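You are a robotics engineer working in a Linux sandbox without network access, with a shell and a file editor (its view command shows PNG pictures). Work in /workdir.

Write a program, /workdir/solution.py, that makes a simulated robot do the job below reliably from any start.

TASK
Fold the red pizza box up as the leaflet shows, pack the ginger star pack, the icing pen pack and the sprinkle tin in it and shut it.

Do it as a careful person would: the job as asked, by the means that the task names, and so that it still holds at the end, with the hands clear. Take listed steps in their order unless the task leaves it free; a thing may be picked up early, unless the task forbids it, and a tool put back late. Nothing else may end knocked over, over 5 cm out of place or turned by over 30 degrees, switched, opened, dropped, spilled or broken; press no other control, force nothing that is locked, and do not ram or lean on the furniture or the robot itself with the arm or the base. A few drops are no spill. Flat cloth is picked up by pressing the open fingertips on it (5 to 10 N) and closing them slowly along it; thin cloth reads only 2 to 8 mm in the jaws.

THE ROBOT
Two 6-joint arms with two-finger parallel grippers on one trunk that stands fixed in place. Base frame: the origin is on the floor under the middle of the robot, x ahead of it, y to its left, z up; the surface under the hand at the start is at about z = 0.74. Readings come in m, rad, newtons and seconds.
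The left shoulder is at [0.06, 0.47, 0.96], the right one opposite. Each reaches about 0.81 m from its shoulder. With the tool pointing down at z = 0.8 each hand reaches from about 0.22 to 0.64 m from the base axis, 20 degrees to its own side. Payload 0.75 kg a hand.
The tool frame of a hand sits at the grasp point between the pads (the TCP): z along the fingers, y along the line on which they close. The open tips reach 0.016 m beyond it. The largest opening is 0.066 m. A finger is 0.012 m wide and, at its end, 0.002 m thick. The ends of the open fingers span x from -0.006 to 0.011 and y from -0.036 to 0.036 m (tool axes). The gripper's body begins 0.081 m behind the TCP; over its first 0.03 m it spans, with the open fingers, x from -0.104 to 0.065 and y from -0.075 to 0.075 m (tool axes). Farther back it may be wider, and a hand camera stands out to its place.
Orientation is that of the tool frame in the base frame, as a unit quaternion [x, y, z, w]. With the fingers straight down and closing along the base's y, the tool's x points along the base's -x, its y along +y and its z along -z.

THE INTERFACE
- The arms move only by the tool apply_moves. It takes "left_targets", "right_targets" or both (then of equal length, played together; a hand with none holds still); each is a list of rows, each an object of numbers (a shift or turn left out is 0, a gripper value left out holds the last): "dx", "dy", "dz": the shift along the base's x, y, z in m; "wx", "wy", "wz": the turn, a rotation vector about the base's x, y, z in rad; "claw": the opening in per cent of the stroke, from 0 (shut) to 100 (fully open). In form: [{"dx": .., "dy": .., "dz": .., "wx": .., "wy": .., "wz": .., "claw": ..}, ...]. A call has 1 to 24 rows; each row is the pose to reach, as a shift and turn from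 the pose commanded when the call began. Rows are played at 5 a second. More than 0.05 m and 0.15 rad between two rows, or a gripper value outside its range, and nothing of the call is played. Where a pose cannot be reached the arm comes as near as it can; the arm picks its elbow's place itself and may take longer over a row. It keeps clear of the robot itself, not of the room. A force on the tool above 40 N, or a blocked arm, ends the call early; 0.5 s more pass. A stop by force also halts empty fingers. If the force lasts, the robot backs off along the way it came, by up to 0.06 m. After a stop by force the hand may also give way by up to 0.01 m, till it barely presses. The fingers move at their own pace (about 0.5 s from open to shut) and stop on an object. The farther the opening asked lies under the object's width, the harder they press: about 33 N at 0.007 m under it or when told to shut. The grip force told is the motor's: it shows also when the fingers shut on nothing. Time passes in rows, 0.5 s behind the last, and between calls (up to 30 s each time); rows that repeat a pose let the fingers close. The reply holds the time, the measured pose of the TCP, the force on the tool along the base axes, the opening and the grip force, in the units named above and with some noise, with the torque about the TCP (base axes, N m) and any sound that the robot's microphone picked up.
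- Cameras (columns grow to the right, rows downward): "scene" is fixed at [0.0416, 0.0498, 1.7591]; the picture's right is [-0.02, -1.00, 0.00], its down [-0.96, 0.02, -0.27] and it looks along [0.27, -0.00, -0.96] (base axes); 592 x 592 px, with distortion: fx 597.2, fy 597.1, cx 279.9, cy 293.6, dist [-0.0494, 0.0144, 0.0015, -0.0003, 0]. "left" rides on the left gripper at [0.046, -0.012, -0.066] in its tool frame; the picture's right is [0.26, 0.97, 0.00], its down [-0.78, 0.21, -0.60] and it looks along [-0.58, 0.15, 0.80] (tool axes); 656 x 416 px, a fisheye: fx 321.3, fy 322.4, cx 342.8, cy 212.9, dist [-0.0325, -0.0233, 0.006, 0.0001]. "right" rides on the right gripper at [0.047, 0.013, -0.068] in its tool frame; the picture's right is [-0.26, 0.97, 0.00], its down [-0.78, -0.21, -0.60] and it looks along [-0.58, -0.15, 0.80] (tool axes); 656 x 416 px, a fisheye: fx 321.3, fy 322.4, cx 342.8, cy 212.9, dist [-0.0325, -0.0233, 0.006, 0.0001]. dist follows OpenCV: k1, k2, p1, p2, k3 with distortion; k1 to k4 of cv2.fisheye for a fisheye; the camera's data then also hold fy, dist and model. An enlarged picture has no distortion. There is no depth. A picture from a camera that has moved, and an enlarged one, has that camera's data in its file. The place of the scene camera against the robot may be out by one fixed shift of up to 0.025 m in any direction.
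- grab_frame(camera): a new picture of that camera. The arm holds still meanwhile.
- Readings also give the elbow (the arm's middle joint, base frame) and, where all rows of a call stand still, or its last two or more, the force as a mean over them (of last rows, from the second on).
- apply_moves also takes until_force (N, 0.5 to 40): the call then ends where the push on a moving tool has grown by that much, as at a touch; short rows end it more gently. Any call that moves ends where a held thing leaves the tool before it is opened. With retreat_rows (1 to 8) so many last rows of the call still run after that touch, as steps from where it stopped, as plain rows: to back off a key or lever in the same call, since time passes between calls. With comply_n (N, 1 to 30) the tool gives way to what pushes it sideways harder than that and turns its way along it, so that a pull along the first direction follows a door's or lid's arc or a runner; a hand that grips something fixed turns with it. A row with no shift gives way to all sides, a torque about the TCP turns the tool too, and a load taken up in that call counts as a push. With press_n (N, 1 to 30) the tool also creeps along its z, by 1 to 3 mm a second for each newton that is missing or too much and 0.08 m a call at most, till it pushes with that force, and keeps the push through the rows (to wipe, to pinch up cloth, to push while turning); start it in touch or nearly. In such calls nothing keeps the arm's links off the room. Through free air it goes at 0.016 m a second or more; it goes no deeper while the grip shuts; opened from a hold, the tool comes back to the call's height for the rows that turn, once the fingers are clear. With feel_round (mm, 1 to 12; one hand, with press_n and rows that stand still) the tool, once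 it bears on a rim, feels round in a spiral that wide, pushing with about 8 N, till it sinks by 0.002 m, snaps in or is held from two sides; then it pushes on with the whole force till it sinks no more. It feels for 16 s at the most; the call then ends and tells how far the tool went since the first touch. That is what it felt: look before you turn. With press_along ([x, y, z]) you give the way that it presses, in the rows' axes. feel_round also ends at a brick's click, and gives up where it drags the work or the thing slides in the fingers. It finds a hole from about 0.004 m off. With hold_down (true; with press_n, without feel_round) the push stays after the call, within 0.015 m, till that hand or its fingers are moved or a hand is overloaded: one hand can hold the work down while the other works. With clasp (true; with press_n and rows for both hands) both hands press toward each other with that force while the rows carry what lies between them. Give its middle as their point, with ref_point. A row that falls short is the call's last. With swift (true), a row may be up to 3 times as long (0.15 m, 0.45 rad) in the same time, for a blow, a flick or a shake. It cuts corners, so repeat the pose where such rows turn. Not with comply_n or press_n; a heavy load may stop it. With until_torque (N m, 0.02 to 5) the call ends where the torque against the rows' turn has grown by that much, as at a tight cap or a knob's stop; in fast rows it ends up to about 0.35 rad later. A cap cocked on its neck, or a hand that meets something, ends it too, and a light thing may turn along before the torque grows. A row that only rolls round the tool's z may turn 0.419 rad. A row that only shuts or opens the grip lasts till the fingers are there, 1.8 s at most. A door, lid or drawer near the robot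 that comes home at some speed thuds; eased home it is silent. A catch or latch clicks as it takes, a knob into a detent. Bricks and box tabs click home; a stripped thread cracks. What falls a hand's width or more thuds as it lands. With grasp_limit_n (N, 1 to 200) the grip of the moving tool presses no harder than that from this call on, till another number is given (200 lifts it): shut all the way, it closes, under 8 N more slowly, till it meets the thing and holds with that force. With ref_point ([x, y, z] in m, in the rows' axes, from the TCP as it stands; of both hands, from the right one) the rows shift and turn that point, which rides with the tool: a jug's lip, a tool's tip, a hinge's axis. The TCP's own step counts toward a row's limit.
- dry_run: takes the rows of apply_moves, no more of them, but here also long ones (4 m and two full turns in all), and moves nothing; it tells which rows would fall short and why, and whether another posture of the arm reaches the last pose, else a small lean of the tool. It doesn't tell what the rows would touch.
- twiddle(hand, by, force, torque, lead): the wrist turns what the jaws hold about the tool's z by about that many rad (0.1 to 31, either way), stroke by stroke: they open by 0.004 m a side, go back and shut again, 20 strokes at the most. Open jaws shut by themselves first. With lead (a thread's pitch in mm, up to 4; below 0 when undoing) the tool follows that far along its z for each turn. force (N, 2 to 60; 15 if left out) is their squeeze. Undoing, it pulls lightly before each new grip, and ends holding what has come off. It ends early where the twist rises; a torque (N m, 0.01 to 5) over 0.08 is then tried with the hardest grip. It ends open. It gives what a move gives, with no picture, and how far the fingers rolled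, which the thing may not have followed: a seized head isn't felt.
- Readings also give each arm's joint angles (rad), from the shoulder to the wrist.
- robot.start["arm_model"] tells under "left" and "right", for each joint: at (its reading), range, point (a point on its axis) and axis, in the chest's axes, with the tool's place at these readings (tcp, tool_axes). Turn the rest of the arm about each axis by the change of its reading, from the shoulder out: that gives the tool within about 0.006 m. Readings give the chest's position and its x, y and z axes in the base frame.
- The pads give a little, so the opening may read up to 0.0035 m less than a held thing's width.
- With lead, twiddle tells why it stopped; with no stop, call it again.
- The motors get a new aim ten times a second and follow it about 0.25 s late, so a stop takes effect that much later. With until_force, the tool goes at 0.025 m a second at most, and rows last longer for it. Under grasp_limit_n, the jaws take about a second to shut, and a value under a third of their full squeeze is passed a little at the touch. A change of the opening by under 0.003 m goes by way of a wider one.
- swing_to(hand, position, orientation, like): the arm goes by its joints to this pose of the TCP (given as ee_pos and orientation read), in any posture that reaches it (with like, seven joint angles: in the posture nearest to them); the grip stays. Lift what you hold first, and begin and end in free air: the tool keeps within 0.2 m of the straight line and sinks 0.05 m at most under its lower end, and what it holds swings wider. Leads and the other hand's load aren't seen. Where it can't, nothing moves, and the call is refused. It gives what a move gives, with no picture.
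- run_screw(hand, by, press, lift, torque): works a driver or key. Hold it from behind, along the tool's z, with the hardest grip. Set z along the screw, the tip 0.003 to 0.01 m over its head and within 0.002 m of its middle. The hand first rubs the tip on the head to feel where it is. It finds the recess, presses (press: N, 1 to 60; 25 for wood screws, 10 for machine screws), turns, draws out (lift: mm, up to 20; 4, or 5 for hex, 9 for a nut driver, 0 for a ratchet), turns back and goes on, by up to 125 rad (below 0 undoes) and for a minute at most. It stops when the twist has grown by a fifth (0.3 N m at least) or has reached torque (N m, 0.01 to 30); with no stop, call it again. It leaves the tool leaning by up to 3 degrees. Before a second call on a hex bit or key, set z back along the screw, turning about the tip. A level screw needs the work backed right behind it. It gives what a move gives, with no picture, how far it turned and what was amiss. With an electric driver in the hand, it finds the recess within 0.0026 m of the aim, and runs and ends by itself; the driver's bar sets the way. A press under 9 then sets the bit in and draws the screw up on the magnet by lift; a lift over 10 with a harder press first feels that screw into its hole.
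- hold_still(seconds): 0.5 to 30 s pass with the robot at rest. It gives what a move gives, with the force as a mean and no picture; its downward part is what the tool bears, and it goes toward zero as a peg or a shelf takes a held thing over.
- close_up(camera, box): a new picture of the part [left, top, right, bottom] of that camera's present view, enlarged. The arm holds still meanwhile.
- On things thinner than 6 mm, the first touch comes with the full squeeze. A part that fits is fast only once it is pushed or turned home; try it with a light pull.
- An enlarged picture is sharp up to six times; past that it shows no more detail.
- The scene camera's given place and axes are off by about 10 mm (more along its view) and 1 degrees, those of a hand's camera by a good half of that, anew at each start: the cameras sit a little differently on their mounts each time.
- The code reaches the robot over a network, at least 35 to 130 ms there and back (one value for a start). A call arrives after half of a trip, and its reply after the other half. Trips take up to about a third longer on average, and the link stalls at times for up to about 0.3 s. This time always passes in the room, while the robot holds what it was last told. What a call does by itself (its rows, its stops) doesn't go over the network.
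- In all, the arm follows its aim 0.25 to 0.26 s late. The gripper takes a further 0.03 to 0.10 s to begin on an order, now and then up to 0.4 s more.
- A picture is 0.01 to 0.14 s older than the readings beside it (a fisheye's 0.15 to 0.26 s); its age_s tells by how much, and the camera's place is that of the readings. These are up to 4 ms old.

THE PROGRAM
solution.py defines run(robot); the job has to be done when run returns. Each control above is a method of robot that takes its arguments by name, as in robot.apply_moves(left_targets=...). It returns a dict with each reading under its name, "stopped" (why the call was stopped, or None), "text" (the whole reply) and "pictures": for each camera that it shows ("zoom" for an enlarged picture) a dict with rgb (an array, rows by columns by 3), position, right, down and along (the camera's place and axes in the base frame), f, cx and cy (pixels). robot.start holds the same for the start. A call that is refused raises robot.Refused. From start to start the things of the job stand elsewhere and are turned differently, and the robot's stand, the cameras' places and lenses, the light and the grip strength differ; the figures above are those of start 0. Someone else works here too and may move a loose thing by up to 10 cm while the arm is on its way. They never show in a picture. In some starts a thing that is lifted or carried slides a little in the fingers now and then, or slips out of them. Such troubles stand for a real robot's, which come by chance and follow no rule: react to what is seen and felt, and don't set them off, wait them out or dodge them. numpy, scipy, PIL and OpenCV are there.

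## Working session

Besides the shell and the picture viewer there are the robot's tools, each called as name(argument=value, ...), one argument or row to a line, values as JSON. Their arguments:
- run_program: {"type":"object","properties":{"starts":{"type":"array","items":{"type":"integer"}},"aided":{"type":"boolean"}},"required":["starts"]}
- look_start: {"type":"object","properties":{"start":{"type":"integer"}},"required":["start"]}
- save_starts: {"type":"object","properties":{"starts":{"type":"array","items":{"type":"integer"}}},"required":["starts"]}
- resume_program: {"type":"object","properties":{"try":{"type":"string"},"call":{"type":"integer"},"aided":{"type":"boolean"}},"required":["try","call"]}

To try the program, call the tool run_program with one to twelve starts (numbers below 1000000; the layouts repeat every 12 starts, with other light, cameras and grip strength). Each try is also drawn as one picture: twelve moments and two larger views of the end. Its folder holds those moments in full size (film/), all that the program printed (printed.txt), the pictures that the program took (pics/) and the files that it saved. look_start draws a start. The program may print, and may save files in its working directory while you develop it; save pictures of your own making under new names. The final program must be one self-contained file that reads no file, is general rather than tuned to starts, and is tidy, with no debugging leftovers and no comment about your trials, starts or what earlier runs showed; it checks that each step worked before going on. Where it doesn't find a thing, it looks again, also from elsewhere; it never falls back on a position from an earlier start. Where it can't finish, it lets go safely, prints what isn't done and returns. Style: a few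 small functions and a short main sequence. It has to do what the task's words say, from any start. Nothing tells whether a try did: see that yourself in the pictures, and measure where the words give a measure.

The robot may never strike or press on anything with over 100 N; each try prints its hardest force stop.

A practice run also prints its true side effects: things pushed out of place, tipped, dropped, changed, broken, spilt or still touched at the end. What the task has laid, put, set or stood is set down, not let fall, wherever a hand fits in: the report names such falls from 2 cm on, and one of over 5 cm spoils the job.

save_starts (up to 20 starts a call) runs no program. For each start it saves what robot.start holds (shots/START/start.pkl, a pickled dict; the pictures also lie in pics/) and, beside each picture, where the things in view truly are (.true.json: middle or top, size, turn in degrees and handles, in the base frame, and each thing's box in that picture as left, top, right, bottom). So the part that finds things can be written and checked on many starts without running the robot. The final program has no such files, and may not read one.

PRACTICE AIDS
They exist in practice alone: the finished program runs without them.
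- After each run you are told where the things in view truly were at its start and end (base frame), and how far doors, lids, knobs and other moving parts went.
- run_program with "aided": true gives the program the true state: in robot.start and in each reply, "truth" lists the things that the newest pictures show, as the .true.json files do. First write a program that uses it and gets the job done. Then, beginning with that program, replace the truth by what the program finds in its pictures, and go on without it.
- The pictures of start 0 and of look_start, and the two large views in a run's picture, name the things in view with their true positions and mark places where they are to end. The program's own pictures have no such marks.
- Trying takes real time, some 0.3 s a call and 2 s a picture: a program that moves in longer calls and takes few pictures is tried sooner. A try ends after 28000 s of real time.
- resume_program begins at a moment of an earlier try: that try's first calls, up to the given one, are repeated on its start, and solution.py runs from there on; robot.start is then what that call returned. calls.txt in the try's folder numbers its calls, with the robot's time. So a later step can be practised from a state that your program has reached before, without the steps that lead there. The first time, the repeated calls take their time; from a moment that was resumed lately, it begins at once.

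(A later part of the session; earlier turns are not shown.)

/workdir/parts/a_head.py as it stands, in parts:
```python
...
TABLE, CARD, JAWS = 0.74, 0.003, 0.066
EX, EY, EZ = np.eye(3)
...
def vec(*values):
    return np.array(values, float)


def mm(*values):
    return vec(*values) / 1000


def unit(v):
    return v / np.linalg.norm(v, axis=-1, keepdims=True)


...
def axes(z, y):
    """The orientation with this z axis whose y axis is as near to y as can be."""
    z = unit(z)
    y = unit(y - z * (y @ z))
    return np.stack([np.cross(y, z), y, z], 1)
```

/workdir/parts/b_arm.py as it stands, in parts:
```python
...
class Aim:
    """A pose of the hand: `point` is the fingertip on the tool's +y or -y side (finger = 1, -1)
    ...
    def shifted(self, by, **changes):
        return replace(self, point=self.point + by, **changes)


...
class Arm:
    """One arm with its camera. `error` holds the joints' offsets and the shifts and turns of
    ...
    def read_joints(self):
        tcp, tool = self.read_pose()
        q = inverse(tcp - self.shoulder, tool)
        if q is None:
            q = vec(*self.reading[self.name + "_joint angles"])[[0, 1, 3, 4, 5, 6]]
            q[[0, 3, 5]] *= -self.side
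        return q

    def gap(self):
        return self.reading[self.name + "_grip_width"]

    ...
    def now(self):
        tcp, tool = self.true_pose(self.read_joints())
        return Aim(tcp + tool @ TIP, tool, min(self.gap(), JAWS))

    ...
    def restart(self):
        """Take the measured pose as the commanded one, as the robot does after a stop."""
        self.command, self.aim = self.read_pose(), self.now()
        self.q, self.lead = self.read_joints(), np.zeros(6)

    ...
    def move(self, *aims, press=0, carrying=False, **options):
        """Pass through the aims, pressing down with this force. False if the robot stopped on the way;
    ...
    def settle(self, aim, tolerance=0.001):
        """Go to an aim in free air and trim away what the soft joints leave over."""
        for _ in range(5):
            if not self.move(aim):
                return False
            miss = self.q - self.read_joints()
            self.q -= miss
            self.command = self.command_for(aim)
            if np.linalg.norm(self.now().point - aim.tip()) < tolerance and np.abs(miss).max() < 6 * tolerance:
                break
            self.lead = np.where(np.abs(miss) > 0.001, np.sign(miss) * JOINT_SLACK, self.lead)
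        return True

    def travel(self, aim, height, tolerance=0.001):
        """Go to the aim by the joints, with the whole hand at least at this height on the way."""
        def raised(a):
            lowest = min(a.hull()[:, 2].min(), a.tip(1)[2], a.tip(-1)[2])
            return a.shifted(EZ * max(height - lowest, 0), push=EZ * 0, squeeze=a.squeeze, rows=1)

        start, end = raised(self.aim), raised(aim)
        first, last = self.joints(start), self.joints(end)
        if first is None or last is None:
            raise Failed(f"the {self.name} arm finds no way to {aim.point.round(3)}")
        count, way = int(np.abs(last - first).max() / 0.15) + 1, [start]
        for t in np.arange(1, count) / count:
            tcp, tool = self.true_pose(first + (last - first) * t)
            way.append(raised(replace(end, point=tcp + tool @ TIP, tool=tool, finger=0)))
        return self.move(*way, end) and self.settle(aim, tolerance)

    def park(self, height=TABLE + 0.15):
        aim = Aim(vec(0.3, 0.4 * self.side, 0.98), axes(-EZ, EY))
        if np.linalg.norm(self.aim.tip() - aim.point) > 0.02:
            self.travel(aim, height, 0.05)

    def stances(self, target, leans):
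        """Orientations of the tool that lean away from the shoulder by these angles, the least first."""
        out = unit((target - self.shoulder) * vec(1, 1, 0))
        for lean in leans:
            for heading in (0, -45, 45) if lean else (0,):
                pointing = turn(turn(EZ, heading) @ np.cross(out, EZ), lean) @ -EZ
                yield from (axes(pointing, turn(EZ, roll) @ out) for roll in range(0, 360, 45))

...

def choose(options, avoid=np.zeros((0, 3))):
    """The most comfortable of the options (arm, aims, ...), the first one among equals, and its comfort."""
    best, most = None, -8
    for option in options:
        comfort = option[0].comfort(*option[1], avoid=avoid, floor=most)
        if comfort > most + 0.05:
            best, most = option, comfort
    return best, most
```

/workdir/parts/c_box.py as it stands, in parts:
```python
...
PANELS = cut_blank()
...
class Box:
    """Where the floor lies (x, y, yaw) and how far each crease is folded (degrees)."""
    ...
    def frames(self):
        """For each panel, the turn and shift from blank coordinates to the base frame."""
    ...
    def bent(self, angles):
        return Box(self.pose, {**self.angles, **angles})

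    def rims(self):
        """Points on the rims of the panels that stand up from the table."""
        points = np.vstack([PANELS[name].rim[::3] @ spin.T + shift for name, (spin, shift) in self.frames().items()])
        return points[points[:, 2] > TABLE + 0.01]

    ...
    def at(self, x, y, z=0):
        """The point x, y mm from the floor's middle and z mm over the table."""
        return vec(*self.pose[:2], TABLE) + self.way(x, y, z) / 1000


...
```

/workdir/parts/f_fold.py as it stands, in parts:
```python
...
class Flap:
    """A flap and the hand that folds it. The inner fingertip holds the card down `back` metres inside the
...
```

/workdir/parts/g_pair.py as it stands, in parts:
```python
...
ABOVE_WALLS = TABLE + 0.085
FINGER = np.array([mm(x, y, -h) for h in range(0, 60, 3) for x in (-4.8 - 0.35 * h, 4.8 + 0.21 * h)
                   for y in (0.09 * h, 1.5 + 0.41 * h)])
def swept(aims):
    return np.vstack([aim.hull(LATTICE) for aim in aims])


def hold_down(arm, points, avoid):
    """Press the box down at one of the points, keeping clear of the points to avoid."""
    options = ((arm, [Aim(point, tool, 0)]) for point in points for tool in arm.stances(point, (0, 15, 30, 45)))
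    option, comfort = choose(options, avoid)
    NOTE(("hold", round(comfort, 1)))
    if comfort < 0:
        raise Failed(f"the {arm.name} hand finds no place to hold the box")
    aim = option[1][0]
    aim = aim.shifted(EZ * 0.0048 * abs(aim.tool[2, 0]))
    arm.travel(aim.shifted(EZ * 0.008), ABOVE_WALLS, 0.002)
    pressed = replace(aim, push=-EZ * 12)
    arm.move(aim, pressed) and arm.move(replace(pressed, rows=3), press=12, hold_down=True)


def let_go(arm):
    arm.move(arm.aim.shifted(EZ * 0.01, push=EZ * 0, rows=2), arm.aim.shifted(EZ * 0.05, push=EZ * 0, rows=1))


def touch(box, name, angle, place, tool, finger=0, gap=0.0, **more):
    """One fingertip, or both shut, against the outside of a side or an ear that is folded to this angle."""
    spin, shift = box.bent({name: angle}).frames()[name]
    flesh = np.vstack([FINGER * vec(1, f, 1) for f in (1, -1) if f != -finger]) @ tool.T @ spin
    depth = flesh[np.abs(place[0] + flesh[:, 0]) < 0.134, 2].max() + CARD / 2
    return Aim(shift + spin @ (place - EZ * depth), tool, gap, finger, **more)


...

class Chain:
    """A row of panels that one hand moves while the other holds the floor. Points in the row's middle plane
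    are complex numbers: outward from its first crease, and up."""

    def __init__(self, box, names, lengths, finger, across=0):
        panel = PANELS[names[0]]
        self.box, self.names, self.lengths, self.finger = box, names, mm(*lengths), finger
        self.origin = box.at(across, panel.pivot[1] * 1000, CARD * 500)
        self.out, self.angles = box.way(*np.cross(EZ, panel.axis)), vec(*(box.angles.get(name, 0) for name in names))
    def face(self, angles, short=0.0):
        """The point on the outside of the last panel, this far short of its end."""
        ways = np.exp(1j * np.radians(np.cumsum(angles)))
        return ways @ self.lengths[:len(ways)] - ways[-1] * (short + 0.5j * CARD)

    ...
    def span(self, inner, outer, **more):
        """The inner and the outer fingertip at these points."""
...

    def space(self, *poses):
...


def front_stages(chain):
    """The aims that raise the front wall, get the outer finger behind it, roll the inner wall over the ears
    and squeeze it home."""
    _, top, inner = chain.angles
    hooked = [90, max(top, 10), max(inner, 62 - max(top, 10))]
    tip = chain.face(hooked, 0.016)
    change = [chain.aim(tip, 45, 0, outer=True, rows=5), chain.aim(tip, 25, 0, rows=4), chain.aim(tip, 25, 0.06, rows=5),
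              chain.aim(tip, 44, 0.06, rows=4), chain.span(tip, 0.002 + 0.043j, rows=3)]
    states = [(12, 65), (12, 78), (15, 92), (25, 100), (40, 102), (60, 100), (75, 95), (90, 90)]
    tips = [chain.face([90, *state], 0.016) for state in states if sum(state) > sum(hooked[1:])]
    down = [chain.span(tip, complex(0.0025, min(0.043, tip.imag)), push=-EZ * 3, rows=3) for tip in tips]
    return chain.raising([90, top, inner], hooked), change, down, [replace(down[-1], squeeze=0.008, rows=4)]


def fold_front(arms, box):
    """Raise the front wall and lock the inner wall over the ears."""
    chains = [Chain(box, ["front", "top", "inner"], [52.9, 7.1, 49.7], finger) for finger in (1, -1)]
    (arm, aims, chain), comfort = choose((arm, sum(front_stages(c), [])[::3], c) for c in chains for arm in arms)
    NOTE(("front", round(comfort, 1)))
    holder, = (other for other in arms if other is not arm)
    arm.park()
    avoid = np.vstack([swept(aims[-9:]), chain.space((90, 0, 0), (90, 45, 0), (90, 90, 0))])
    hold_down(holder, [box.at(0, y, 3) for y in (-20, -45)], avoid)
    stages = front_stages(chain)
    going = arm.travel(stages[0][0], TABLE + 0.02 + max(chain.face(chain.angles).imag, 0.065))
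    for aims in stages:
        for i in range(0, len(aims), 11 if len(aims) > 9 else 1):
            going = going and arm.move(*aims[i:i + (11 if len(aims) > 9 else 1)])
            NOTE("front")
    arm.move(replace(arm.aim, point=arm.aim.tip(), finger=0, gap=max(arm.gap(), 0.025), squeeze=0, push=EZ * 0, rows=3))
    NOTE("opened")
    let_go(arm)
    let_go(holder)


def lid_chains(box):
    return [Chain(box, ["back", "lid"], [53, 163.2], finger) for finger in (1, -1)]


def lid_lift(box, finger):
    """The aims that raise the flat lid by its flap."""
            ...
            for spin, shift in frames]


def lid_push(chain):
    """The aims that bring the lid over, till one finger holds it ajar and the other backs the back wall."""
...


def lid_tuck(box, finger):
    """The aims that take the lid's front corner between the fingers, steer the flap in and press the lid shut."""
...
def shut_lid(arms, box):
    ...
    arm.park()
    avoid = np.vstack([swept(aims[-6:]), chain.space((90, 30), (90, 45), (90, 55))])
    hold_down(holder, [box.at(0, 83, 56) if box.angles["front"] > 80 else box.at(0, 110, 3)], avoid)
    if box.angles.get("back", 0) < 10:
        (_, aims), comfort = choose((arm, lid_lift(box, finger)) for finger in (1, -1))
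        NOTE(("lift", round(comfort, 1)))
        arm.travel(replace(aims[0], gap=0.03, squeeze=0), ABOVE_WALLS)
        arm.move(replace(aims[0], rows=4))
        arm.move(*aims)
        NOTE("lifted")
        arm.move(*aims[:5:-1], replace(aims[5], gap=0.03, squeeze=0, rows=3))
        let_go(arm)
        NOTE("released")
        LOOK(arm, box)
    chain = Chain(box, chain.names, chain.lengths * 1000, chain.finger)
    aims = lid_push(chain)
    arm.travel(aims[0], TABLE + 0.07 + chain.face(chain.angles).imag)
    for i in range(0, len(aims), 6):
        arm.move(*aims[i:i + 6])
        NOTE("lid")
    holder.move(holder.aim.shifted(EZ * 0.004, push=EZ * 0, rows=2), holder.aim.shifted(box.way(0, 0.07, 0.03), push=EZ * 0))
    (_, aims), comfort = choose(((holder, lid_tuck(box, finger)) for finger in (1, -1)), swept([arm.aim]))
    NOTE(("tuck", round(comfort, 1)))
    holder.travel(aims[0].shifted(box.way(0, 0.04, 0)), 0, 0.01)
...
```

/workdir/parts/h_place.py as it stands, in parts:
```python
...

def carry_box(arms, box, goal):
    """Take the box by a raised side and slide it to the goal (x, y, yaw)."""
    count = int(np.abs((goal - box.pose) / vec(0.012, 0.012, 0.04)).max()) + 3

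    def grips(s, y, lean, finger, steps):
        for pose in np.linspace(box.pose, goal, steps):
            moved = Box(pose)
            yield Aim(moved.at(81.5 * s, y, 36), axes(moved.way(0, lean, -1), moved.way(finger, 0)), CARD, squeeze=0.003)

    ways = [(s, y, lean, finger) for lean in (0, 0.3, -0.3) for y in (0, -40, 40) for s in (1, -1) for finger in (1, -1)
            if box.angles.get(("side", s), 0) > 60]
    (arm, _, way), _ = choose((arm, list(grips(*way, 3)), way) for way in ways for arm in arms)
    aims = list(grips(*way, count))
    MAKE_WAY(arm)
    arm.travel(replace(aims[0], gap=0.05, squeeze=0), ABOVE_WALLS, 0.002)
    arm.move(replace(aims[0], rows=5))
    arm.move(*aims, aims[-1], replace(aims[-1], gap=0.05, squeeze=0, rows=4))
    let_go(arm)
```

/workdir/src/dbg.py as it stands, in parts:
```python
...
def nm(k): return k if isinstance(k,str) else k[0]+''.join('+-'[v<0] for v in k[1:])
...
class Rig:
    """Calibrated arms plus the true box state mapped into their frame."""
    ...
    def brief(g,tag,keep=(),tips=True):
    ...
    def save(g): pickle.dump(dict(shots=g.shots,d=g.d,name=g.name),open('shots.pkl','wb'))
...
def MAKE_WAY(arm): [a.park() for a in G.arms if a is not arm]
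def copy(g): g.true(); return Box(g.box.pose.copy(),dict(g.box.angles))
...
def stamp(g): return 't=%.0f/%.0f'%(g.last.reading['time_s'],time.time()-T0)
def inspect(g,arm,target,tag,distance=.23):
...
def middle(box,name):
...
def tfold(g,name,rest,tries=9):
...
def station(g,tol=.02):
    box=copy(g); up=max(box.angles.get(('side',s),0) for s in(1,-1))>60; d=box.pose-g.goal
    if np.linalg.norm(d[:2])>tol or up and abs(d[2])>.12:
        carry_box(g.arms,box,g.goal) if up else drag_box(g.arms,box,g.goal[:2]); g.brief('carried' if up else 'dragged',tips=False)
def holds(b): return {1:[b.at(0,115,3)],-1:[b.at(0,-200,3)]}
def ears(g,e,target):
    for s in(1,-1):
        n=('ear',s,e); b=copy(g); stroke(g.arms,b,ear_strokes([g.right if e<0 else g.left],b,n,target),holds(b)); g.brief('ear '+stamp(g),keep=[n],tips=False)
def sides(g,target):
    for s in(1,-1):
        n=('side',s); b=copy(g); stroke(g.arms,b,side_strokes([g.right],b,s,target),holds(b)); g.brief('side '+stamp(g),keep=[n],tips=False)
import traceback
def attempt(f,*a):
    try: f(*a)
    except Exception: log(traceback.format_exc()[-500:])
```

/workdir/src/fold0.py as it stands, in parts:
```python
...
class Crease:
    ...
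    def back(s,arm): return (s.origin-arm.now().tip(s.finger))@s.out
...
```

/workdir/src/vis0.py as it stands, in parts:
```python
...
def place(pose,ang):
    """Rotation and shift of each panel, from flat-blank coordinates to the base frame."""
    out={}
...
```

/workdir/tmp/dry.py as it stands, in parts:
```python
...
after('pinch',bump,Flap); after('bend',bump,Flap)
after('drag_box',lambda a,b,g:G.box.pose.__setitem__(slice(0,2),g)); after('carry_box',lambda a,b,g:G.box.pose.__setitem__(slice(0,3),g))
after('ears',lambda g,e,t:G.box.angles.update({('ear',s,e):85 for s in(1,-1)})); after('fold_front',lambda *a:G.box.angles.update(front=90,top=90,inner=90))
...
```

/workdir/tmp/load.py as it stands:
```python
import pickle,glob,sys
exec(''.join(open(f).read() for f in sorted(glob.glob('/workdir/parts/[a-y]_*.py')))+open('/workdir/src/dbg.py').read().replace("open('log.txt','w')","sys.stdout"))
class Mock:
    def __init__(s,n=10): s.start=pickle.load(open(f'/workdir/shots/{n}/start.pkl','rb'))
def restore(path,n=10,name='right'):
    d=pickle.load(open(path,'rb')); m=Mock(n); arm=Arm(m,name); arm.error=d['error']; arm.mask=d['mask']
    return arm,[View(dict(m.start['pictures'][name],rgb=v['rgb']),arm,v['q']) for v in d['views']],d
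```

```bash
cd /workdir && python3 - <<'E'
import re
p='parts/b_arm.py'; s=open(p).read()
s=s.replace('''            miss = self.q - self.read_joints()
            self.q -= miss
''','''            miss = self.q - self.read_joints()
            if np.abs(miss).max() > 0.06:
                self.restart()
                continue
            self.q -= miss
''')
s=s.replace('''    def travel(self, aim, height''','''    def insist(self, aim, most):
        """Push harder, up to this force, till the hand has got to the aim."""
        way, force = unit(aim.push), np.linalg.norm(aim.push)
        while self.move(replace(aim, push=way * force, rows=3)):
            lag = (aim.tip() - self.now().point) @ way
            NOTE("insist %.0f" % force)
            if lag < 0.0015 or force >= most:
                return True
            force = min(force + np.clip(1200 * lag, 2, 6), most)
        return False

    def travel(self, aim, height''')
open(p,'w').write(s)

p='parts/g_pair.py'; s=open(p).read()
a=s.index('def touch('); b=s.index('class Chain')
s=s[:a]+'''def touch(box, name, angle, place, tool, finger=0, gap=0.0, force=0, **more):
    """One fingertip, or both shut, against the outside of a side or an ear that is folded to this angle."""
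    spin, shift = box.bent({name: angle}).frames()[name]
    flesh = np.vstack([FINGER * vec(1, f, 1) for f in (1, -1) if f != -finger]) @ tool.T @ spin
    depth = flesh[np.abs(place[0] + flesh[:, 0]) < 0.134, 2].max() + CARD / 2
    return Aim(shift + spin @ (place - EZ * depth), tool, gap, finger, force * spin[:, 2], **more)


def side_strokes(arms, box, s, target):
    """The ways to push a raised side over and down: the arm, the aims there and the aims back."""
    rest = box.angles["side", s]
    angles = np.linspace(rest - 14, target, 8)
    for y in (0, -45, 45):
        for arm in arms:
            for tool in arm.stances(box.at(81 * s, y), (0, 15)):
                aims = [touch(box, ("side", s), angle, mm(126 * s, y, 0), tool, force=force, rows=3)
                        for angle, force in zip(angles, np.interp(angles, (rest, 130, 160), (0, 6, 11)))]
                yield arm, aims, [replace(aim, push=aim.push / 2, rows=2) for aim in aims[::-1]]


def ear_strokes(arms, box, name, target):
    """The ways to turn an ear in. The outer finger pushes it low down, so that the side stays up; then the
    inner finger takes over and squeezes it toward the side."""
    _, s, e = name
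    first = box.angles.get(name, 0) - 14
    box = box.bent({("side", s): max(box.angles["side", s], 84)})
    for lean in (15, 25, 35):
        for outer in (1, -1):
            tool = axes(box.way(0, -e * np.tan(np.radians(lean)), -1), box.way(outer * s, 0))
            aims = [touch(box, name, angle, mm(x * s, 125 * e, 0), tool, outer, 0.036, rows=2)
                    for angle, x in zip(np.linspace(first, 115, 10), np.linspace(95, 101, 10))]
            aims.append(replace(aims[-1], gap=0, rows=4))
            aims.append(touch(box, name, 85, mm(101 * s, 125 * e, 0), tool, outer, rows=3))
            for angle in np.linspace(85, target, 9):
                aim = touch(box, name, angle, mm(101 * s, 125 * e, 0), tool, -outer, rows=2)
                spare = np.interp(angle, (target - 25, target), (0.009, 0))
                aims.append(replace(aim, gap=0.083 + spare - (aim.point - box.at(0, 0)) @ box.way(s, 0)))
            aims[12].rows = 6
            yield from ((arm, aims, aims[-1:12:-1] + [aims[12].shifted(box.way(0, 0.008 * e))]) for arm in arms)


def stroke(arms, box, strokes, holds):
    """Make the most comfortable of the strokes while the other hand holds the box at one of the points."""
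    (arm, there, back), comfort = choose(strokes)
    NOTE(("stroke", arm.name, round(comfort, 1)))
    holder, = (other for other in arms if other is not arm)
    arm.park()
    hold_down(holder, holds[holder.side], np.vstack([box.rims(), swept(there[::2])]))
    half = len(there) // 2
    if arm.travel(there[0], ABOVE_WALLS, 0.002) and arm.move(*there[1:half]):
        NOTE("begun")
        if arm.move(*there[half:], there[-1]) and there[-1].push.any():
            arm.insist(there[-1], 26)
        NOTE("swept")
        arm.move(*back)
    let_go(arm)
    let_go(holder)


'''+s[b:]
a=s.index('def front_stages'); b=s.index('def lid_chains')
s=s[:a]+'''def front_stages(chain):
    """The aims that raise the front wall, get the outer finger behind it, roll the inner wall over the ears
    and squeeze it home."""
    hooked, push = [91, 52, 10], -chain.out * 3 - EZ * 4
    tip = chain.face(hooked, 0.016)
    change = [chain.aim(tip, 45, 0, outer=True, rows=5), chain.aim(tip, 25, 0, rows=4), chain.aim(tip, 25, 0.06, rows=5),
              chain.aim(tip, 44, 0.06, rows=4), chain.span(tip, 0.002 + 0.043j, rows=3)]
    down = []
    for state in (66, 11), (80, 12), (90, 16), (90, 32), (90, 48), (90, 62), (90, 76), (90, 90):
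        tip = chain.face([91, *state], 0.016)
        down.append(chain.span(tip, complex(0.001, min(0.043, tip.imag)), squeeze=0.002, rows=3,
                               push=-chain.out * 2 + EZ * (7 * np.cos(np.radians(90 + sum(state))) - 1)))
    home = replace(down[-1], squeeze=0.009, rows=4)
    raising = chain.raising([91, 7, 6], hooked)
    raising[-9:] = [replace(aim, push=push) for aim in raising[-9:]]
    return raising, [replace(aim, push=push) for aim in change], down, [home, replace(home, push=-EZ * 14)]


def fold_front(arms, box):
    """Raise the front wall and lock the inner wall over the ears."""
    box = box.bent({"front": 6, "top": 3, "inner": 3})
    chains = [Chain(box, ["front", "top", "inner"], [52.9, 7.1, 49.7], finger) for finger in (1, -1)]
    (arm, aims, chain), comfort = choose((arm, sum(front_stages(c), [])[::3], c) for c in chains for arm in arms)
    NOTE(("front", round(comfort, 1)))
    holder, = (other for other in arms if other is not arm)
    stages = front_stages(chain)
    going = arm.travel(stages[0][0], ABOVE_WALLS)
    carry_box([holder], box, box.pose, lambda: arm.move(stages[0][1]))
    NOTE("propped")
    avoid = np.vstack([swept(aims[-9:]), chain.space((90, 0, 0), (90, 45, 0), (90, 90, 0))])
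    hold_down(holder, [box.at(0, y, 3) for y in (-20, -45)], avoid)
    stages[0][:2] = []
    for aims in stages:
        for i in range(0, len(aims), 11 if len(aims) > 9 else 1):
            going = going and arm.move(*aims[i:i + (11 if len(aims) > 9 else 1)])
            NOTE("front")
    arm.move(replace(arm.aim, point=arm.aim.tip(), finger=0, gap=max(arm.gap(), 0.025), squeeze=0, push=EZ * 0, rows=3))
    NOTE("opened")
    let_go(arm)
    let_go(holder)


'''+s[b:]
s=s.replace('''    pressed = replace(aim, push=-EZ * 12)
    arm.move(aim, pressed) and arm.move(replace(pressed, rows=3), press=12, hold_down=True)''','''    pressed = replace(aim, push=-EZ * 15)
    arm.move(aim, pressed) and arm.move(replace(pressed, rows=3), press=15, hold_down=True)''')
open(p,'w').write(s)

p='parts/h_place.py'; s=open(p).read()
s=s.replace('''def carry_box(arms, box, goal):
    """Take the box by a raised side and slide it to the goal (x, y, yaw)."""''','''def carry_box(arms, box, goal, meanwhile=None):
    """Take the box by a raised side and slide it to the goal (x, y, yaw); tilt it there if something
    is to be done meanwhile."""''')
s=s.replace('''    aims = list(grips(*way, count))
    MAKE_WAY(arm)
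''','''    aims = list(grips(*way, count))
    meanwhile or MAKE_WAY(arm)
''')
s=s.replace('''    arm.move(*aims, aims[-1], replace(aims[-1], gap=0.05, squeeze=0, rows=4))
''','''    arm.move(*aims)
    if meanwhile:
        arm.move(aims[-1].shifted(EZ * 0.036, rows=5))
        NOTE("tilted")
        meanwhile()
        NOTE("under")
    arm.move(replace(aims[-1], rows=5 if meanwhile else 1), replace(aims[-1], gap=0.05, squeeze=0, rows=4))
''')
s=s.replace('if box.angles.get(("side", s), 0) > 60]','if box.angles.get(("side", s), 0) > 50]')
s=s.replace('''            yield Aim(moved.at(81.5 * s, y, 36)''','''            yield Aim(moved.at(81.5 * s, y, 34)''')
open(p,'w').write(s)

p='src/dbg.py'; s=open(p).read()
s=s.replace("for s in(1,-1))>60;","for s in(1,-1))>50;")
s=s.replace("def holds(b): return {1:[b.at(0,115,3)],-1:[b.at(0,-200,3)]}","def holds(b): return {1:[b.at(0,y,3) for y in(60,115,170)],-1:[b.at(0,y,3) for y in(-60,-110,-200)]}")
open(p,'w').write(s)
E
cat > tmp/plan.py <<'E'
exec(open('/workdir/tmp/load.py').read())
m=Mock(10); arms=R,L=[Arm(m,'right'),Arm(m,'left')]
def NOTE(tag,f=None): global LAST; LAST=tag
import sys
def hold(arm,b,there):
    pts=holds(b)[arm.side]
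    o,c=choose(((arm,[Aim(p,t,0)]) for p in pts for t in arm.stances(p,(0,15,30,45))),np.vstack([b.rims(),swept(there[::2])]))
    return 'h%.1f@%.0f'%(c,((o[1][0].point-b.at(0,0))@b.way(0,1000))) if o else 'hX'
for x,y,yaw in eval(sys.argv[1]):
    t=time.time(); b=Box(vec(x,y,np.radians(yaw))); out=[]
    def fl(b,n):
        try: f=Flap(arms,b,n); out.append('%s %s%.1f'%(nm(n),f.arm.name[0],f.comfort))
        except Failed: out.append(nm(n)+' X')
    def st(n,b,ss):
        o,c=choose(ss); out.append('%s %s%.1f %s'%(n,o[0].name[0],c,hold(L if o[0] is R else R,b,o[1])) if o else n+' X')
    for s in(1,-1): fl(b,('side',s))
    b=b.bent({('side',1):60,('side',-1):60})
    for s in(1,-1): st('P%+d'%s,b,side_strokes([R],b,s,160))
    b=b.bent({('side',1):88,('side',-1):88})
    for e in(-1,1):
        for s in(1,-1): st('e%+d%+d'%(s,e),b,ear_strokes([R if e<0 else L],b,('ear',s,e),163))
    b=b.bent({('ear',s,e):88 for s in(1,-1) for e in(1,-1)})
    chains = [Chain(b, ["front", "top", "inner"], [52.9, 7.1, 49.7], finger) for finger in (1, -1)]
    o,c=choose((arm, sum(front_stages(c), [])[::3], c) for c in chains for arm in arms); out.append('front %s%.1f'%(o and o[0].name[0],c))
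    b=b.bent({'front':90,'top':90,'inner':90})
    for n in(('wing',1),('wing',-1),'flap'): fl(b,n)
    b=b.bent({('wing',1):85,('wing',-1):85,'flap':80})
    o,c=choose((arms[0], lid_lift(b, finger)) for finger in (1, -1)); out.append('lift %.1f'%c)
    o,c=choose((arms[0], lid_push(c)[::2], c) for c in lid_chains(b.bent({'back':14}))); out.append('push %.1f'%c)
    o,c=choose(((arms[1], lid_tuck(b, finger)) for finger in (1, -1))); out.append('tuck %.1f'%c)
    print(x,y,yaw,' | '.join(out),'%.1fs'%(time.time()-t))
E
python3 tmp/plan.py "[(x,y,0) for x in (.38,.40,.42) for y in (-.02,-.07,-.12,-.17)]"
```

```text
began 00:20:26
0.38 -0.02 0 side+ r0.2 | side- r0.3 | P+1 r0.7 h1.2@60 | P-1 r1.0 h1.2@115 | e+1-1 r1.2 h1.2@60 | e-1-1 r0.9 h1.2@60 | e+1+1 l1.1 h1.2@-60 | e-1+1 l1.1 h1.2@-60 | front l1.2 | wing+ r0.7 | wing- r0.6 | flap r1.2 | lift 1.2 | push 1.2 | tuck 1.2 6.1s
0.38 -0.07 0 side+ r0.7 | side- r0.3 | P+1 r1.0 h1.2@115 | P-1 r1.0 h1.2@115 | e+1-1 r1.2 h1.2@115 | e-1-1 r0.8 h1.2@115 | e+1+1 l0.7 h1.2@-60 | e-1+1 l1.2 h1.2@-60 | front l0.6 | wing+ r0.4 | wing- r0.6 | flap r1.2 | lift 1.2 | push 1.2 | tuck 0.7 5.6s
0.38 -0.12 0 side+ r1.0 | side- r0.3 | P+1 r1.2 h1.2@170 | P-1 r1.0 h1.2@170 | e+1-1 r1.2 h1.2@170 | e-1-1 r0.9 h1.2@170 | e+1+1 l0.2 h1.2@-60 | e-1+1 l1.0 h1.2@-60 | front None-8.0 | wing+ r0.2 | wing- r0.5 | flap r1.2 | lift 1.2 | push 1.2 | tuck -8.0 4.9s
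0.38 -0.17 0 side+ r1.0 | side- r0.3 | P+1 r1.2 h1.1@170 | P-1 r1.2 h1.1@170 | e+1-1 r1.2 h1.1@170 | e-1-1 r1.0 h1.1@170 | e+1+1 X | e-1+1 l0.6 h1.2@-60 | front None-8.0 | wing+ r-0.6 | wing- r0.3 | flap r1.2 | lift 1.2 | push 1.2 | tuck -8.0 3.6s
0.4 -0.02 0 side+ r-0.2 | side- r0.5 | P+1 r0.4 h1.2@60 | P-1 r1.1 h1.2@115 | e+1-1 r1.1 h1.2@60 | e-1-1 r1.1 h1.2@60 | e+1+1 l0.9 h1.2@-60 | e-1+1 l1.2 h1.2@-60 | front l1.0 | wing+ r0.8 | wing- r1.1 | flap r1.2 | lift 1.2 | push 1.2 | tuck 1.1 6.1s
0.4 -0.07 0 side+ r0.5 | side- r0.9 | P+1 r0.8 h1.2@115 | P-1 r1.0 h1.2@115 | e+1-1 r1.2 h1.2@115 | e-1-1 r0.9 h1.2@115 | e+1+1 l0.5 h1.2@-60 | e-1+1 l1.2 h1.2@-60 | front l0.4 | wing+ r0.5 | wing- r0.8 | flap r1.2 | lift 1.2 | push 1.2 | tuck 0.5 5.7s
0.4 -0.12 0 side+ r0.9 | side- r1.2 | P+1 r1.1 h1.2@170 | P-1 r1.1 h1.2@170 | e+1-1 r1.2 h1.2@170 | e-1-1 r1.0 h1.2@170 | e+1+1 l-0.1 h1.2@-60 | e-1+1 l1.0 h1.2@-60 | front None-8.0 | wing+ r0.2 | wing- r0.6 | flap r1.2 | lift 1.2 | push 1.2 | tuck -8.0 5.1s
0.4 -0.17 0 side+ r0.9 | side- r1.2 | P+1 r1.2 h1.0@170 | P-1 r1.1 h1.0@170 | e+1-1 r1.2 h1.0@170 | e-1-1 r1.2 h1.0@170 | e+1+1 X | e-1+1 l0.7 h1.2@-60 | front None-8.0 | wing+ X | wing- r0.5 | flap r1.2 | lift 1.2 | push 1.2 | tuck -8.0 3.6s
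0.42 -0.02 0 side+ X | side- r0.3 | P+1 r0.1 h1.2@60 | P-1 r1.2 h1.2@60 | e+1-1 r1.0 h1.2@60 | e-1-1 r1.2 h1.2@60 | e+1+1 l0.7 h1.2@-60 | e-1+1 l1.2 h1.2@-60 | front l0.8 | wing+ r0.8 | wing- r1.2 | flap r1.2 | lift 1.2 | push 1.2 | tuck 1.0 5.7s
0.42 -0.07 0 side+ r0.2 | side- r0.7 | P+1 r0.6 h1.2@115 | P-1 r1.2 h1.2@115 | e+1-1 r1.2 h1.2@115 | e-1-1 r1.0 h1.2@115 | e+1+1 l0.3 h1.2@-60 | e-1+1 l1.1 h1.2@-60 | front l0.1 | wing+ r0.6 | wing- r0.9 | flap r1.2 | lift 1.2 | push 1.2 | tuck -0.0 5.4s
0.42 -0.12 0 side+ r0.6 | side- r1.0 | P+1 r0.9 h1.2@170 | P-1 r1.2 h1.2@170 | e+1-1 r1.2 h1.2@170 | e-1-1 r1.1 h1.2@170 | e+1+1 l-0.6 h1.2@-60 | e-1+1 l0.8 h1.2@-60 | front None-8.0 | wing+ r0.3 | wing- r0.7 | flap r1.2 | lift 1.2 | push 1.2 | tuck -8.0 5.0s
0.42 -0.17 0 side+ r0.8 | side- r1.2 | P+1 r1.1 h0.9@170 | P-1 r1.2 h0.9@170 | e+1-1 r1.2 h0.9@170 | e-1-1 r1.2 h0.9@170 | e+1+1 X | e-1+1 l0.5 h1.2@-60 | front None-8.0 | wing+ X | wing- r0.6 | flap r1.2 | lift 1.2 | push 1.2 | tuck -8.0 3.9s
```

```bash
cd /workdir && python3 - <<'E'
p='parts/b_arm.py'; s=open(p).read()
a=s.index('def choose(')
s=s[:a]+'''def choose(options, avoid=np.zeros((0, 3)), enough=0.8):
    """The first of the options (arm, aims, ...) that is comfortable enough, or else the best, and its comfort."""
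    best, most = None, -8
    for option in options:
        comfort = option[0].comfort(*option[1], avoid=avoid, floor=most)
        if comfort > most + 0.05:
            best, most = option, comfort
        if most >= enough:
            break
    return best, most
'''
open(p,'w').write(s)
p='parts/g_pair.py'; s=open(p).read()
s=s.replace("    for y in (0, -45, 45):\n        for arm in arms:\n            for tool in arm.stances(box.at(81","    for y in (25, 0, -45):\n        for arm in arms:\n            for tool in arm.stances(box.at(81")
open(p,'w').write(s)
p='src/dbg.py'; s=open(p).read()
a=s.index('def ears('); b=s.index('import traceback')
s=s[:a]+'''def ears(g,e,target):
    for s in(1,-1):
        n=('ear',s,e)
        for k in range(3):
            station(g); b=copy(g)
            if b.angles.get(n,0)>80: break
            stroke(g.arms,b,ear_strokes([g.right if e<0 else g.left],b,n,target),holds(b)); g.brief('ear '+stamp(g),keep=[n],tips=False)
            if SHOTS: inspect(g,g.right if e<0 else g.left,middle(g.box,n),nm(n))
def sides(g,target):
    for s in(1,-1):
        n=('side',s)
        for k in range(3):
            station(g); b=copy(g)
            if b.angles[n]>84.5: break
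            stroke(g.arms,b,side_strokes([g.right],b,s,target+3*k),holds(b)); g.brief('side '+stamp(g),keep=[n],tips=False)
'''+s[b:]
open(p,'w').write(s)
E
cat > src/y7.py <<'E'
def run(robot):
    global DRAW
    g=Rig(robot); g.left.park(); g.goal=vec(.405,-.12,0); station(g); station(g); v=g.name
    DRAW=.02
    for s in (-1,1): tfold(g,('side',s),54,8)
    attempt(sides,g,{'9':160,'10':163}.get(v,160))
    g.goal=vec(.40,-.02,0)
    attempt(ears,g,-1,164)
    if v!='5':
        attempt(ears,g,1,164); station(g,.015)
        attempt(fold_front,g.arms,copy(g)); g.right.park(); inspect(g,g.left,g.box.at(0,70,30),'front'); g.brief('front '+stamp(g),keep=PANELS,tips=False); g.save()
        if g.box.angles['inner']<80: return
    for n,r in((('wing',1),83),(('wing',-1),83),('flap',78)): attempt(tfold,g,n,r,8)
    station(g,.01); attempt(shut_lid,g.arms,copy(g)); g.right.park(); inspect(g,g.left,g.box.at(0,50,50),'end'); g.brief('end '+stamp(g),keep=PANELS,tips=False); g.save()
E
sed -i "s/^after('ears',.*after('fold_front'/after('ears',lambda g,e,t:G.box.angles.update({('ear',s,e):85 for s in(1,-1)})); after('sides',lambda g,t:G.box.angles.update({('side',s):88 for s in(1,-1)})); after('fold_front'/; s/after('carry_box',lambda a,b,g:/after('carry_box',lambda a,b,g,*r:/" tmp/dry.py
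./mk.sh src/y7.py && python3 tmp/dry.py && grep -c . tmp/log.txt && grep -E "Error|Failed|Trace|STOP|\[" tmp/log.txt | grep -o -E "\[(stroke|hold|front|push|lift|tuck)[^]]*\]|.*Error.*|.*Failed.*" | tr '\n' ' '
```

```text
534 calls 1138.3999999999994
118
[stroke right 1.0] [hold 1.0] [stroke right 1.0] [hold 1.0] [stroke right 1.0] [hold 1.0] [stroke right 1.2] [hold 0.9] [stroke right 1.2] [hold 0.8] [stroke right 1.2] [hold 0.9] [stroke right 0.9] [hold 0.8] [stroke right 0.9] [hold 0.8] [stroke right 0.9] [hold 0.8] [stroke right 1.1] [hold 1.2] [stroke right 1.1] [hold 1.2] [stroke right 1.1] [hold 1.2] [stroke left 0.9] [hold 1.1] [stroke left 0.9] [hold 1.1] [stroke left 0.9] [hold 1.1] [stroke left 1.2] [hold 1.1] [stroke left 1.2] [hold 1.1] [stroke left 1.2] [hold 1.1] [front 1.0] [hold 0.6] [push 1.2] [hold 0.8] [lift 1.2] [tuck 1.1] 
```

run_program(
  starts=[9,10,5],
  aided=true,
)

```text
start 9: the program ran to its end; ended at 757 s after 372 calls; force stops 2, the hardest at 47 N; side effects: none; picture: runs/043_start9/film.png
truly, at the start (base frame, m): red pizza box middle [0.419, 0.004, 0.741], turned -177.0 degrees; ginger star pack middle [0.592, 0.305, 0.753], turned -8.0 degrees; red pizza box inside top [0.419, 0.002, 0.743], turned -177.0 degrees; icing pen pack middle [0.437, 0.298, 0.75], turned -64.0 degrees; sprinkle tin middle [0.333, 0.263, 0.753], turned -107.0 degrees; red pizza box right back ear middle [0.317, -0.115, 0.741], turned to 0.0 degrees (shut 90.0, open 0.0); red pizza box right side middle [0.311, -0.002, 0.741], turned to -0.0 degrees (shut 90.0, open 0.0); red pizza box back wall middle [0.425, -0.109, 0.741], turned to -0.0 degrees (shut 90.0, open 0.0); red pizza box inner wall middle [0.409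, 0.176, 0.741], turned to -0.0 degrees (shut 90.0, open 0.0); red pizza box right lid wing middle [0.334, -0.226, 0.741], turned to 0.0 degrees (shut 90.0, open 0.0); red pizza box right front ear middle [0.305, 0.11, 0.741], turned to -0.0 degrees (shut 90.0, open 0.0); red pizza box lid middle [0.431, -0.217, 0.741], turned to 0.0 degrees (shut 90.0, open 0.0); red pizza box wall top middle [0.411, 0.147, 0.741], turned to -0.0 degrees (shut 90.0, open 0.0); red pizza box front wall middle [0.412, 0.117, 0.741], turned to -0.0 degrees (shut 90.0, open 0.0); red pizza box left back ear middle [0.533, -0.103, 0.741], turned to 0.0 degrees (shut 90.0, open 0.0); red pizza box left side middle [0.527, 0.01, 0.741], turned to -0.0 degrees (shut 90.0, open 0.0)
truly, at the end (base frame, m): red pizza box middle [0.388, -0.021, 0.741], turned -180.0 degrees; ginger star pack middle [0.592, 0.305, 0.753], turned -8.0 degrees; red pizza box inside top [0.388, -0.023, 0.743], turned -180.0 degrees; icing pen pack middle [0.437, 0.298, 0.75], turned -64.0 degrees; sprinkle tin middle [0.333, 0.263, 0.753], turned -107.0 degrees; red pizza box inner wall middle [0.388, 0.091, 0.797], turned to 1.5 degrees (shut 90.0, open 0.0); red pizza box right front ear middle [0.328, 0.062, 0.774], turned to 91.1 degrees (shut 90.0, open 0.0); red pizza box wall top middle [0.388, 0.109, 0.773], turned to 92.2 degrees (shut 90.0, open 0.0); red pizza box front wall middle [0.388, 0.088, 0.756], turned to 32.4 degrees (shut 90.0, open 0.0); red pizza box right side middle [0.3, -0.021, 0.767], turned to 75.8 degrees (shut 90.0, open 0.0); red pizza box left front ear middle [0.449, 0.062, 0.775], turned to 91.2 degrees (shut 90.0, open 0.0); red pizza box left side middle [0.477, -0.02,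 0.767], turned to 74.0 degrees (shut 90.0, open 0.0); red pizza box right back ear middle [0.329, -0.105, 0.774], turned to 88.9 degrees (shut 90.0, open 0.0); red pizza box left back ear middle [0.449, -0.104, 0.775], turned to 89.5 degrees (shut 90.0, open 0.0); red pizza box back wall middle [0.389, -0.134, 0.741], turned to 0.0 degrees (shut 90.0, open 0.0); red pizza box lid flap middle [0.39, -0.345, 0.742], turned to 0.0 degrees (shut 90.0, open 0.0)
truly, parts that move: red pizza box right back ear turns from 90 (shut) to 0 (open) degrees: 0 at the start, -59.7 to 164.3 on the way, 88.9 at the end; red pizza box right side turns from 90 (shut) to 0 (open) degrees: -0 at the start, -0 to 158.5 on the way, 75.8 at the end; red pizza box back wall turns from 90 (shut) to 0 (open) degrees: -0 at the start, -0.6 to 1.2 on the way, 0 at the end; red pizza box inner wall turns from 90 (shut) to 0 (open) degrees: -0 at the start, -0.1 to 12.3 on the way, 1.5 at the end; red pizza box right lid wing turns from 90 (shut) to 0 (open) degrees: 0 at the start, 0 to 0.2 on the way, 0.2 at the end; red pizza box right front ear turns from 90 (shut) to 0 (open) degrees: -0 at the start, -59.4 to 167.7 on the way, 91.1 at the end; red pizza box lid turns from 90 (shut) to 0 (open) degrees: 0 at the start, -0.3 to 0.5 on the way, -0 at the end; red pizza box wall top turns from 90 (shut) to 0 (open) degrees: -0 at the start, -0.1 to 157.8 on the way, 92.2 at the end

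start 10: the program ran to its end; ended at 945 s after 469 calls; force stops 7, the hardest at 60 N; side effects: none; picture: runs/043_start10/film.png
truly, at the start (base frame, m): red pizza box middle [0.398, -0.049, 0.741], turned -174.0 degrees; ginger star pack middle [0.539, 0.25, 0.753], turned 175.0 degrees; red pizza box inside top [0.398, -0.05, 0.743], turned -174.0 degrees; icing pen pack middle [0.408, 0.267, 0.75], turned -91.0 degrees; sprinkle tin middle [0.32, 0.227, 0.753], turned 15.0 degrees; red pizza box right side middle [0.291, -0.06, 0.741], turned to -0.0 degrees (shut 90.0, open 0.0); red pizza box front wall middle [0.387, 0.064, 0.741], turned to -0.0 degrees (shut 90.0, open 0.0); red pizza box right front ear middle [0.279, 0.052, 0.741], turned to -0.0 degrees (shut 90.0, open 0.0); red pizza box back wall middle [0.41, -0.161, 0.741], turned to -0.0 degrees (shut 90.0, open 0.0); red pizza box right back ear middle [0.302, -0.172, 0.741], turned to 0.0 degrees (shut 90.0, open 0.0); red pizza box wall top middle [0.384, 0.094, 0.741], turned to -0.0 degrees (shut 90.0, open 0.0); red pizza box left side middle [0.506, -0.038, 0.741], turned to -0.0 degrees (shut 90.0, open 0.0); red pizza box inner wall middle [0.381, 0.123, 0.741], turned to -0.0 degrees (shut 90.0, open 0.0); red pizza box left front ear middle [0.494, 0.074, 0.741], turned to -0.0 degrees (shut 90.0, open 0.0); red pizza box left back ear middle [0.517, -0.15, 0.741], turned to 0.0 degrees (shut 90.0, open 0.0); red pizza box lid middle [0.421, -0.269, 0.741], turned to 0.0 degrees (shut 90.0, open 0.0)
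truly, at the end (base frame, m): red pizza box middle [0.405, -0.043, 0.742], turned 177.0 degrees; ginger star pack middle [0.539, 0.25, 0.753], turned 175.0 degrees; red pizza box inside top [0.405, -0.045, 0.743], turned 177.0 degrees; icing pen pack middle [0.404, 0.263, 0.75], turned -93.0 degrees; sprinkle tin middle [0.32, 0.227, 0.753], turned 15.0 degrees; red pizza box inner wall middle [0.412, 0.086, 0.816], turned to 5.4 degrees (shut 90.0, open 0.0); red pizza box wall top middle [0.411, 0.074, 0.789], turned to 6.1 degrees (shut 90.0, open 0.0); red pizza box front wall middle [0.41, 0.058, 0.764], turned to 56.0 degrees (shut 90.0, open 0.0); red pizza box left front ear middle [0.468, 0.037, 0.775], turned to 89.3 degrees (shut 90.0, open 0.0); red pizza box right front ear middle [0.309, 0.074, 0.758], turned to -1.3 degrees (shut 90.0, open 0.0); red pizza box right side middle [0.303, -0.038, 0.759], turned to 40.1 degrees (shut 90.0, open 0.0); red pizza box left side middle [0.493, -0.048, 0.768], turned to 76.9 degrees (shut 90.0, open 0.0); red pizza box lid flap middle [0.388, -0.367, 0.742], turned to 0.1 degrees (shut 90.0, open 0.0); red pizza box right back ear middle [0.297, -0.15, 0.758], turned to -1.0 degrees (shut 90.0, open 0.0); red pizza box back wall middle [0.399, -0.156, 0.742], turned to -0.0 degrees (shut 90.0, open 0.0); red pizza box right lid wing middle [0.296, -0.263, 0.742], turned to 0.3 degrees (shut 90.0, open 0.0)
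truly, parts that move: red pizza box right side turns from 90 (shut) to 0 (open) degrees: -0 at the start, -0 to 111.7 on the way, 40.1 at the end; red pizza box front wall turns from 90 (shut) to 0 (open) degrees: -0 at the start, -0.1 to 105.3 on the way, 56 at the end; red pizza box right front ear turns from 90 (shut) to 0 (open) degrees: -0 at the start, -2.5 to 0.2 on the way, -1.3 at the end; red pizza box back wall turns from 90 (shut) to 0 (open) degrees: -0 at the start, -0.2 to 0.8 on the way, -0 at the end; red pizza box right back ear turns from 90 (shut) to 0 (open) degrees: 0 at the start, -2.9 to 0.3 on the way, -1 at the end; red pizza box wall top turns from 90 (shut) to 0 (open) degrees: -0 at the start, -1 to 14.5 on the way, 6.1 at the end; red pizza box left side turns from 90 (shut) to 0 (open) degrees: -0 at the start, -0 to 159.5 on the way, 76.9 at the end; red pizza box inner wall turns from 90 (shut) to 0 (open) degrees: -0 at the start, -3.3 to 9.1 on the way, 5.4 at the end

start 5: the program ran to its end; ended at 1251 s after 644 calls; force stops 4, the hardest at 42 N; side effects: none; picture: runs/043_start5/film.png
truly, at the start (base frame, m): red pizza box middle [0.438, -0.076, 0.741], turned 159.0 degrees; ginger star pack middle [0.558, 0.371, 0.753], turned 36.0 degrees; red pizza box inside top [0.437, -0.078, 0.743], turned 159.0 degrees; icing pen pack middle [0.328, 0.369, 0.75], turned 20.0 degrees; sprinkle tin middle [0.514, 0.26, 0.753], turned -82.0 degrees; red pizza box right side middle [0.337, -0.038, 0.741], turned to -0.0 degrees (shut 90.0, open 0.0); red pizza box right back ear middle [0.297, -0.144, 0.741], turned to 0.0 degrees (shut 90.0, open 0.0); red pizza box right front ear middle [0.376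, 0.067, 0.741], turned to -0.0 degrees (shut 90.0, open 0.0); red pizza box back wall middle [0.398, -0.182, 0.741], turned to -0.0 degrees (shut 90.0, open 0.0); red pizza box right lid wing middle [0.268, -0.252, 0.741], turned to 0.0 degrees (shut 90.0, open 0.0); red pizza box front wall middle [0.478, 0.03, 0.741], turned to -0.0 degrees (shut 90.0, open 0.0); red pizza box wall top middle [0.488, 0.058, 0.741], turned to -0.0 degrees (shut 90.0, open 0.0); red pizza box lid middle [0.36, -0.283, 0.741], turned to 0.0 degrees (shut 90.0, open 0.0); red pizza box inner wall middle [0.498, 0.085, 0.741], turned to -0.0 degrees (shut 90.0, open 0.0); red pizza box left side middle [0.539, -0.114, 0.741], turned to -0.0 degrees (shut 90.0, open 0.0); red pizza box left back ear middle [0.5, -0.22, 0.741], turned to 0.0 degrees (shut 90.0, open 0.0)
truly, at the end (base frame, m): red pizza box middle [0.397, -0.041, 0.742], turned -180.0 degrees; ginger star pack middle [0.558, 0.371, 0.753], turned 36.0 degrees; red pizza box inside top [0.397, -0.043, 0.743], turned -180.0 degrees; icing pen pack middle [0.328, 0.369, 0.75], turned 20.0 degrees; sprinkle tin middle [0.514, 0.26, 0.753], turned -82.0 degrees; red pizza box lid flap middle [0.398, -0.106, 0.94], turned to 81.0 degrees (shut 90.0, open 0.0); red pizza box right front ear middle [0.309, 0.07, 0.767], turned to -4.3 degrees (shut 90.0, open 0.0); red pizza box right lid wing middle [0.319, -0.125, 0.86], turned to 84.3 degrees (shut 90.0, open 0.0); red pizza box right side middle [0.312, -0.042, 0.768], turned to 81.8 degrees (shut 90.0, open 0.0); red pizza box front wall middle [0.396, 0.072, 0.742], turned to -0.0 degrees (shut 90.0, open 0.0); red pizza box wall top middle [0.396, 0.102, 0.742], turned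 to 0.4 degrees (shut 90.0, open 0.0); red pizza box lid middle [0.398, -0.145, 0.861], turned to 53.2 degrees (shut 90.0, open 0.0); red pizza box left front ear middle [0.486, 0.071, 0.768], turned to -13.2 degrees (shut 90.0, open 0.0); red pizza box inner wall middle [0.396, 0.131, 0.742], turned to 0.1 degrees (shut 90.0, open 0.0); red pizza box left lid wing middle [0.477, -0.124, 0.86], turned to 84.1 degrees (shut 90.0, open 0.0); red pizza box left side middle [0.48, -0.041, 0.768], turned to 86.9 degrees (shut 90.0, open 0.0)
truly, parts that move: red pizza box right side turns from 90 (shut) to 0 (open) degrees: -0 at the start, -0 to 142.3 on the way, 81.8 at the end; red pizza box right back ear turns from 90 (shut) to 0 (open) degrees: 0 at the start, -16.8 to 114.4 on the way, 89.2 at the end; red pizza box right front ear turns from 90 (shut) to 0 (open) degrees: -0 at the start, -16.6 to 0.2 on the way, -4.3 at the end; red pizza box back wall turns from 90 (shut) to 0 (open) degrees: -0 at the start, -0.8 to 92.5 on the way, 85.2 at the end; red pizza box right lid wing turns from 90 (shut) to 0 (open) degrees: 0 at the start, 0 to 159.5 on the way, 84.3 at the end; red pizza box front wall turns from 90 (shut) to 0 (open) degrees: -0 at the start, -0.2 to 3.7 on the way, -0 at the end; red pizza box wall top turns from 90 (shut) to 0 (open) degrees: -0 at the start, -0.2 to 0.8 on the way, 0.4 at the end; red pizza box lid turns from 90 (shut) to 0 (open) degrees: 0 at the start, -0.4 to 93.8 on the way, 53.2 at the end
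```

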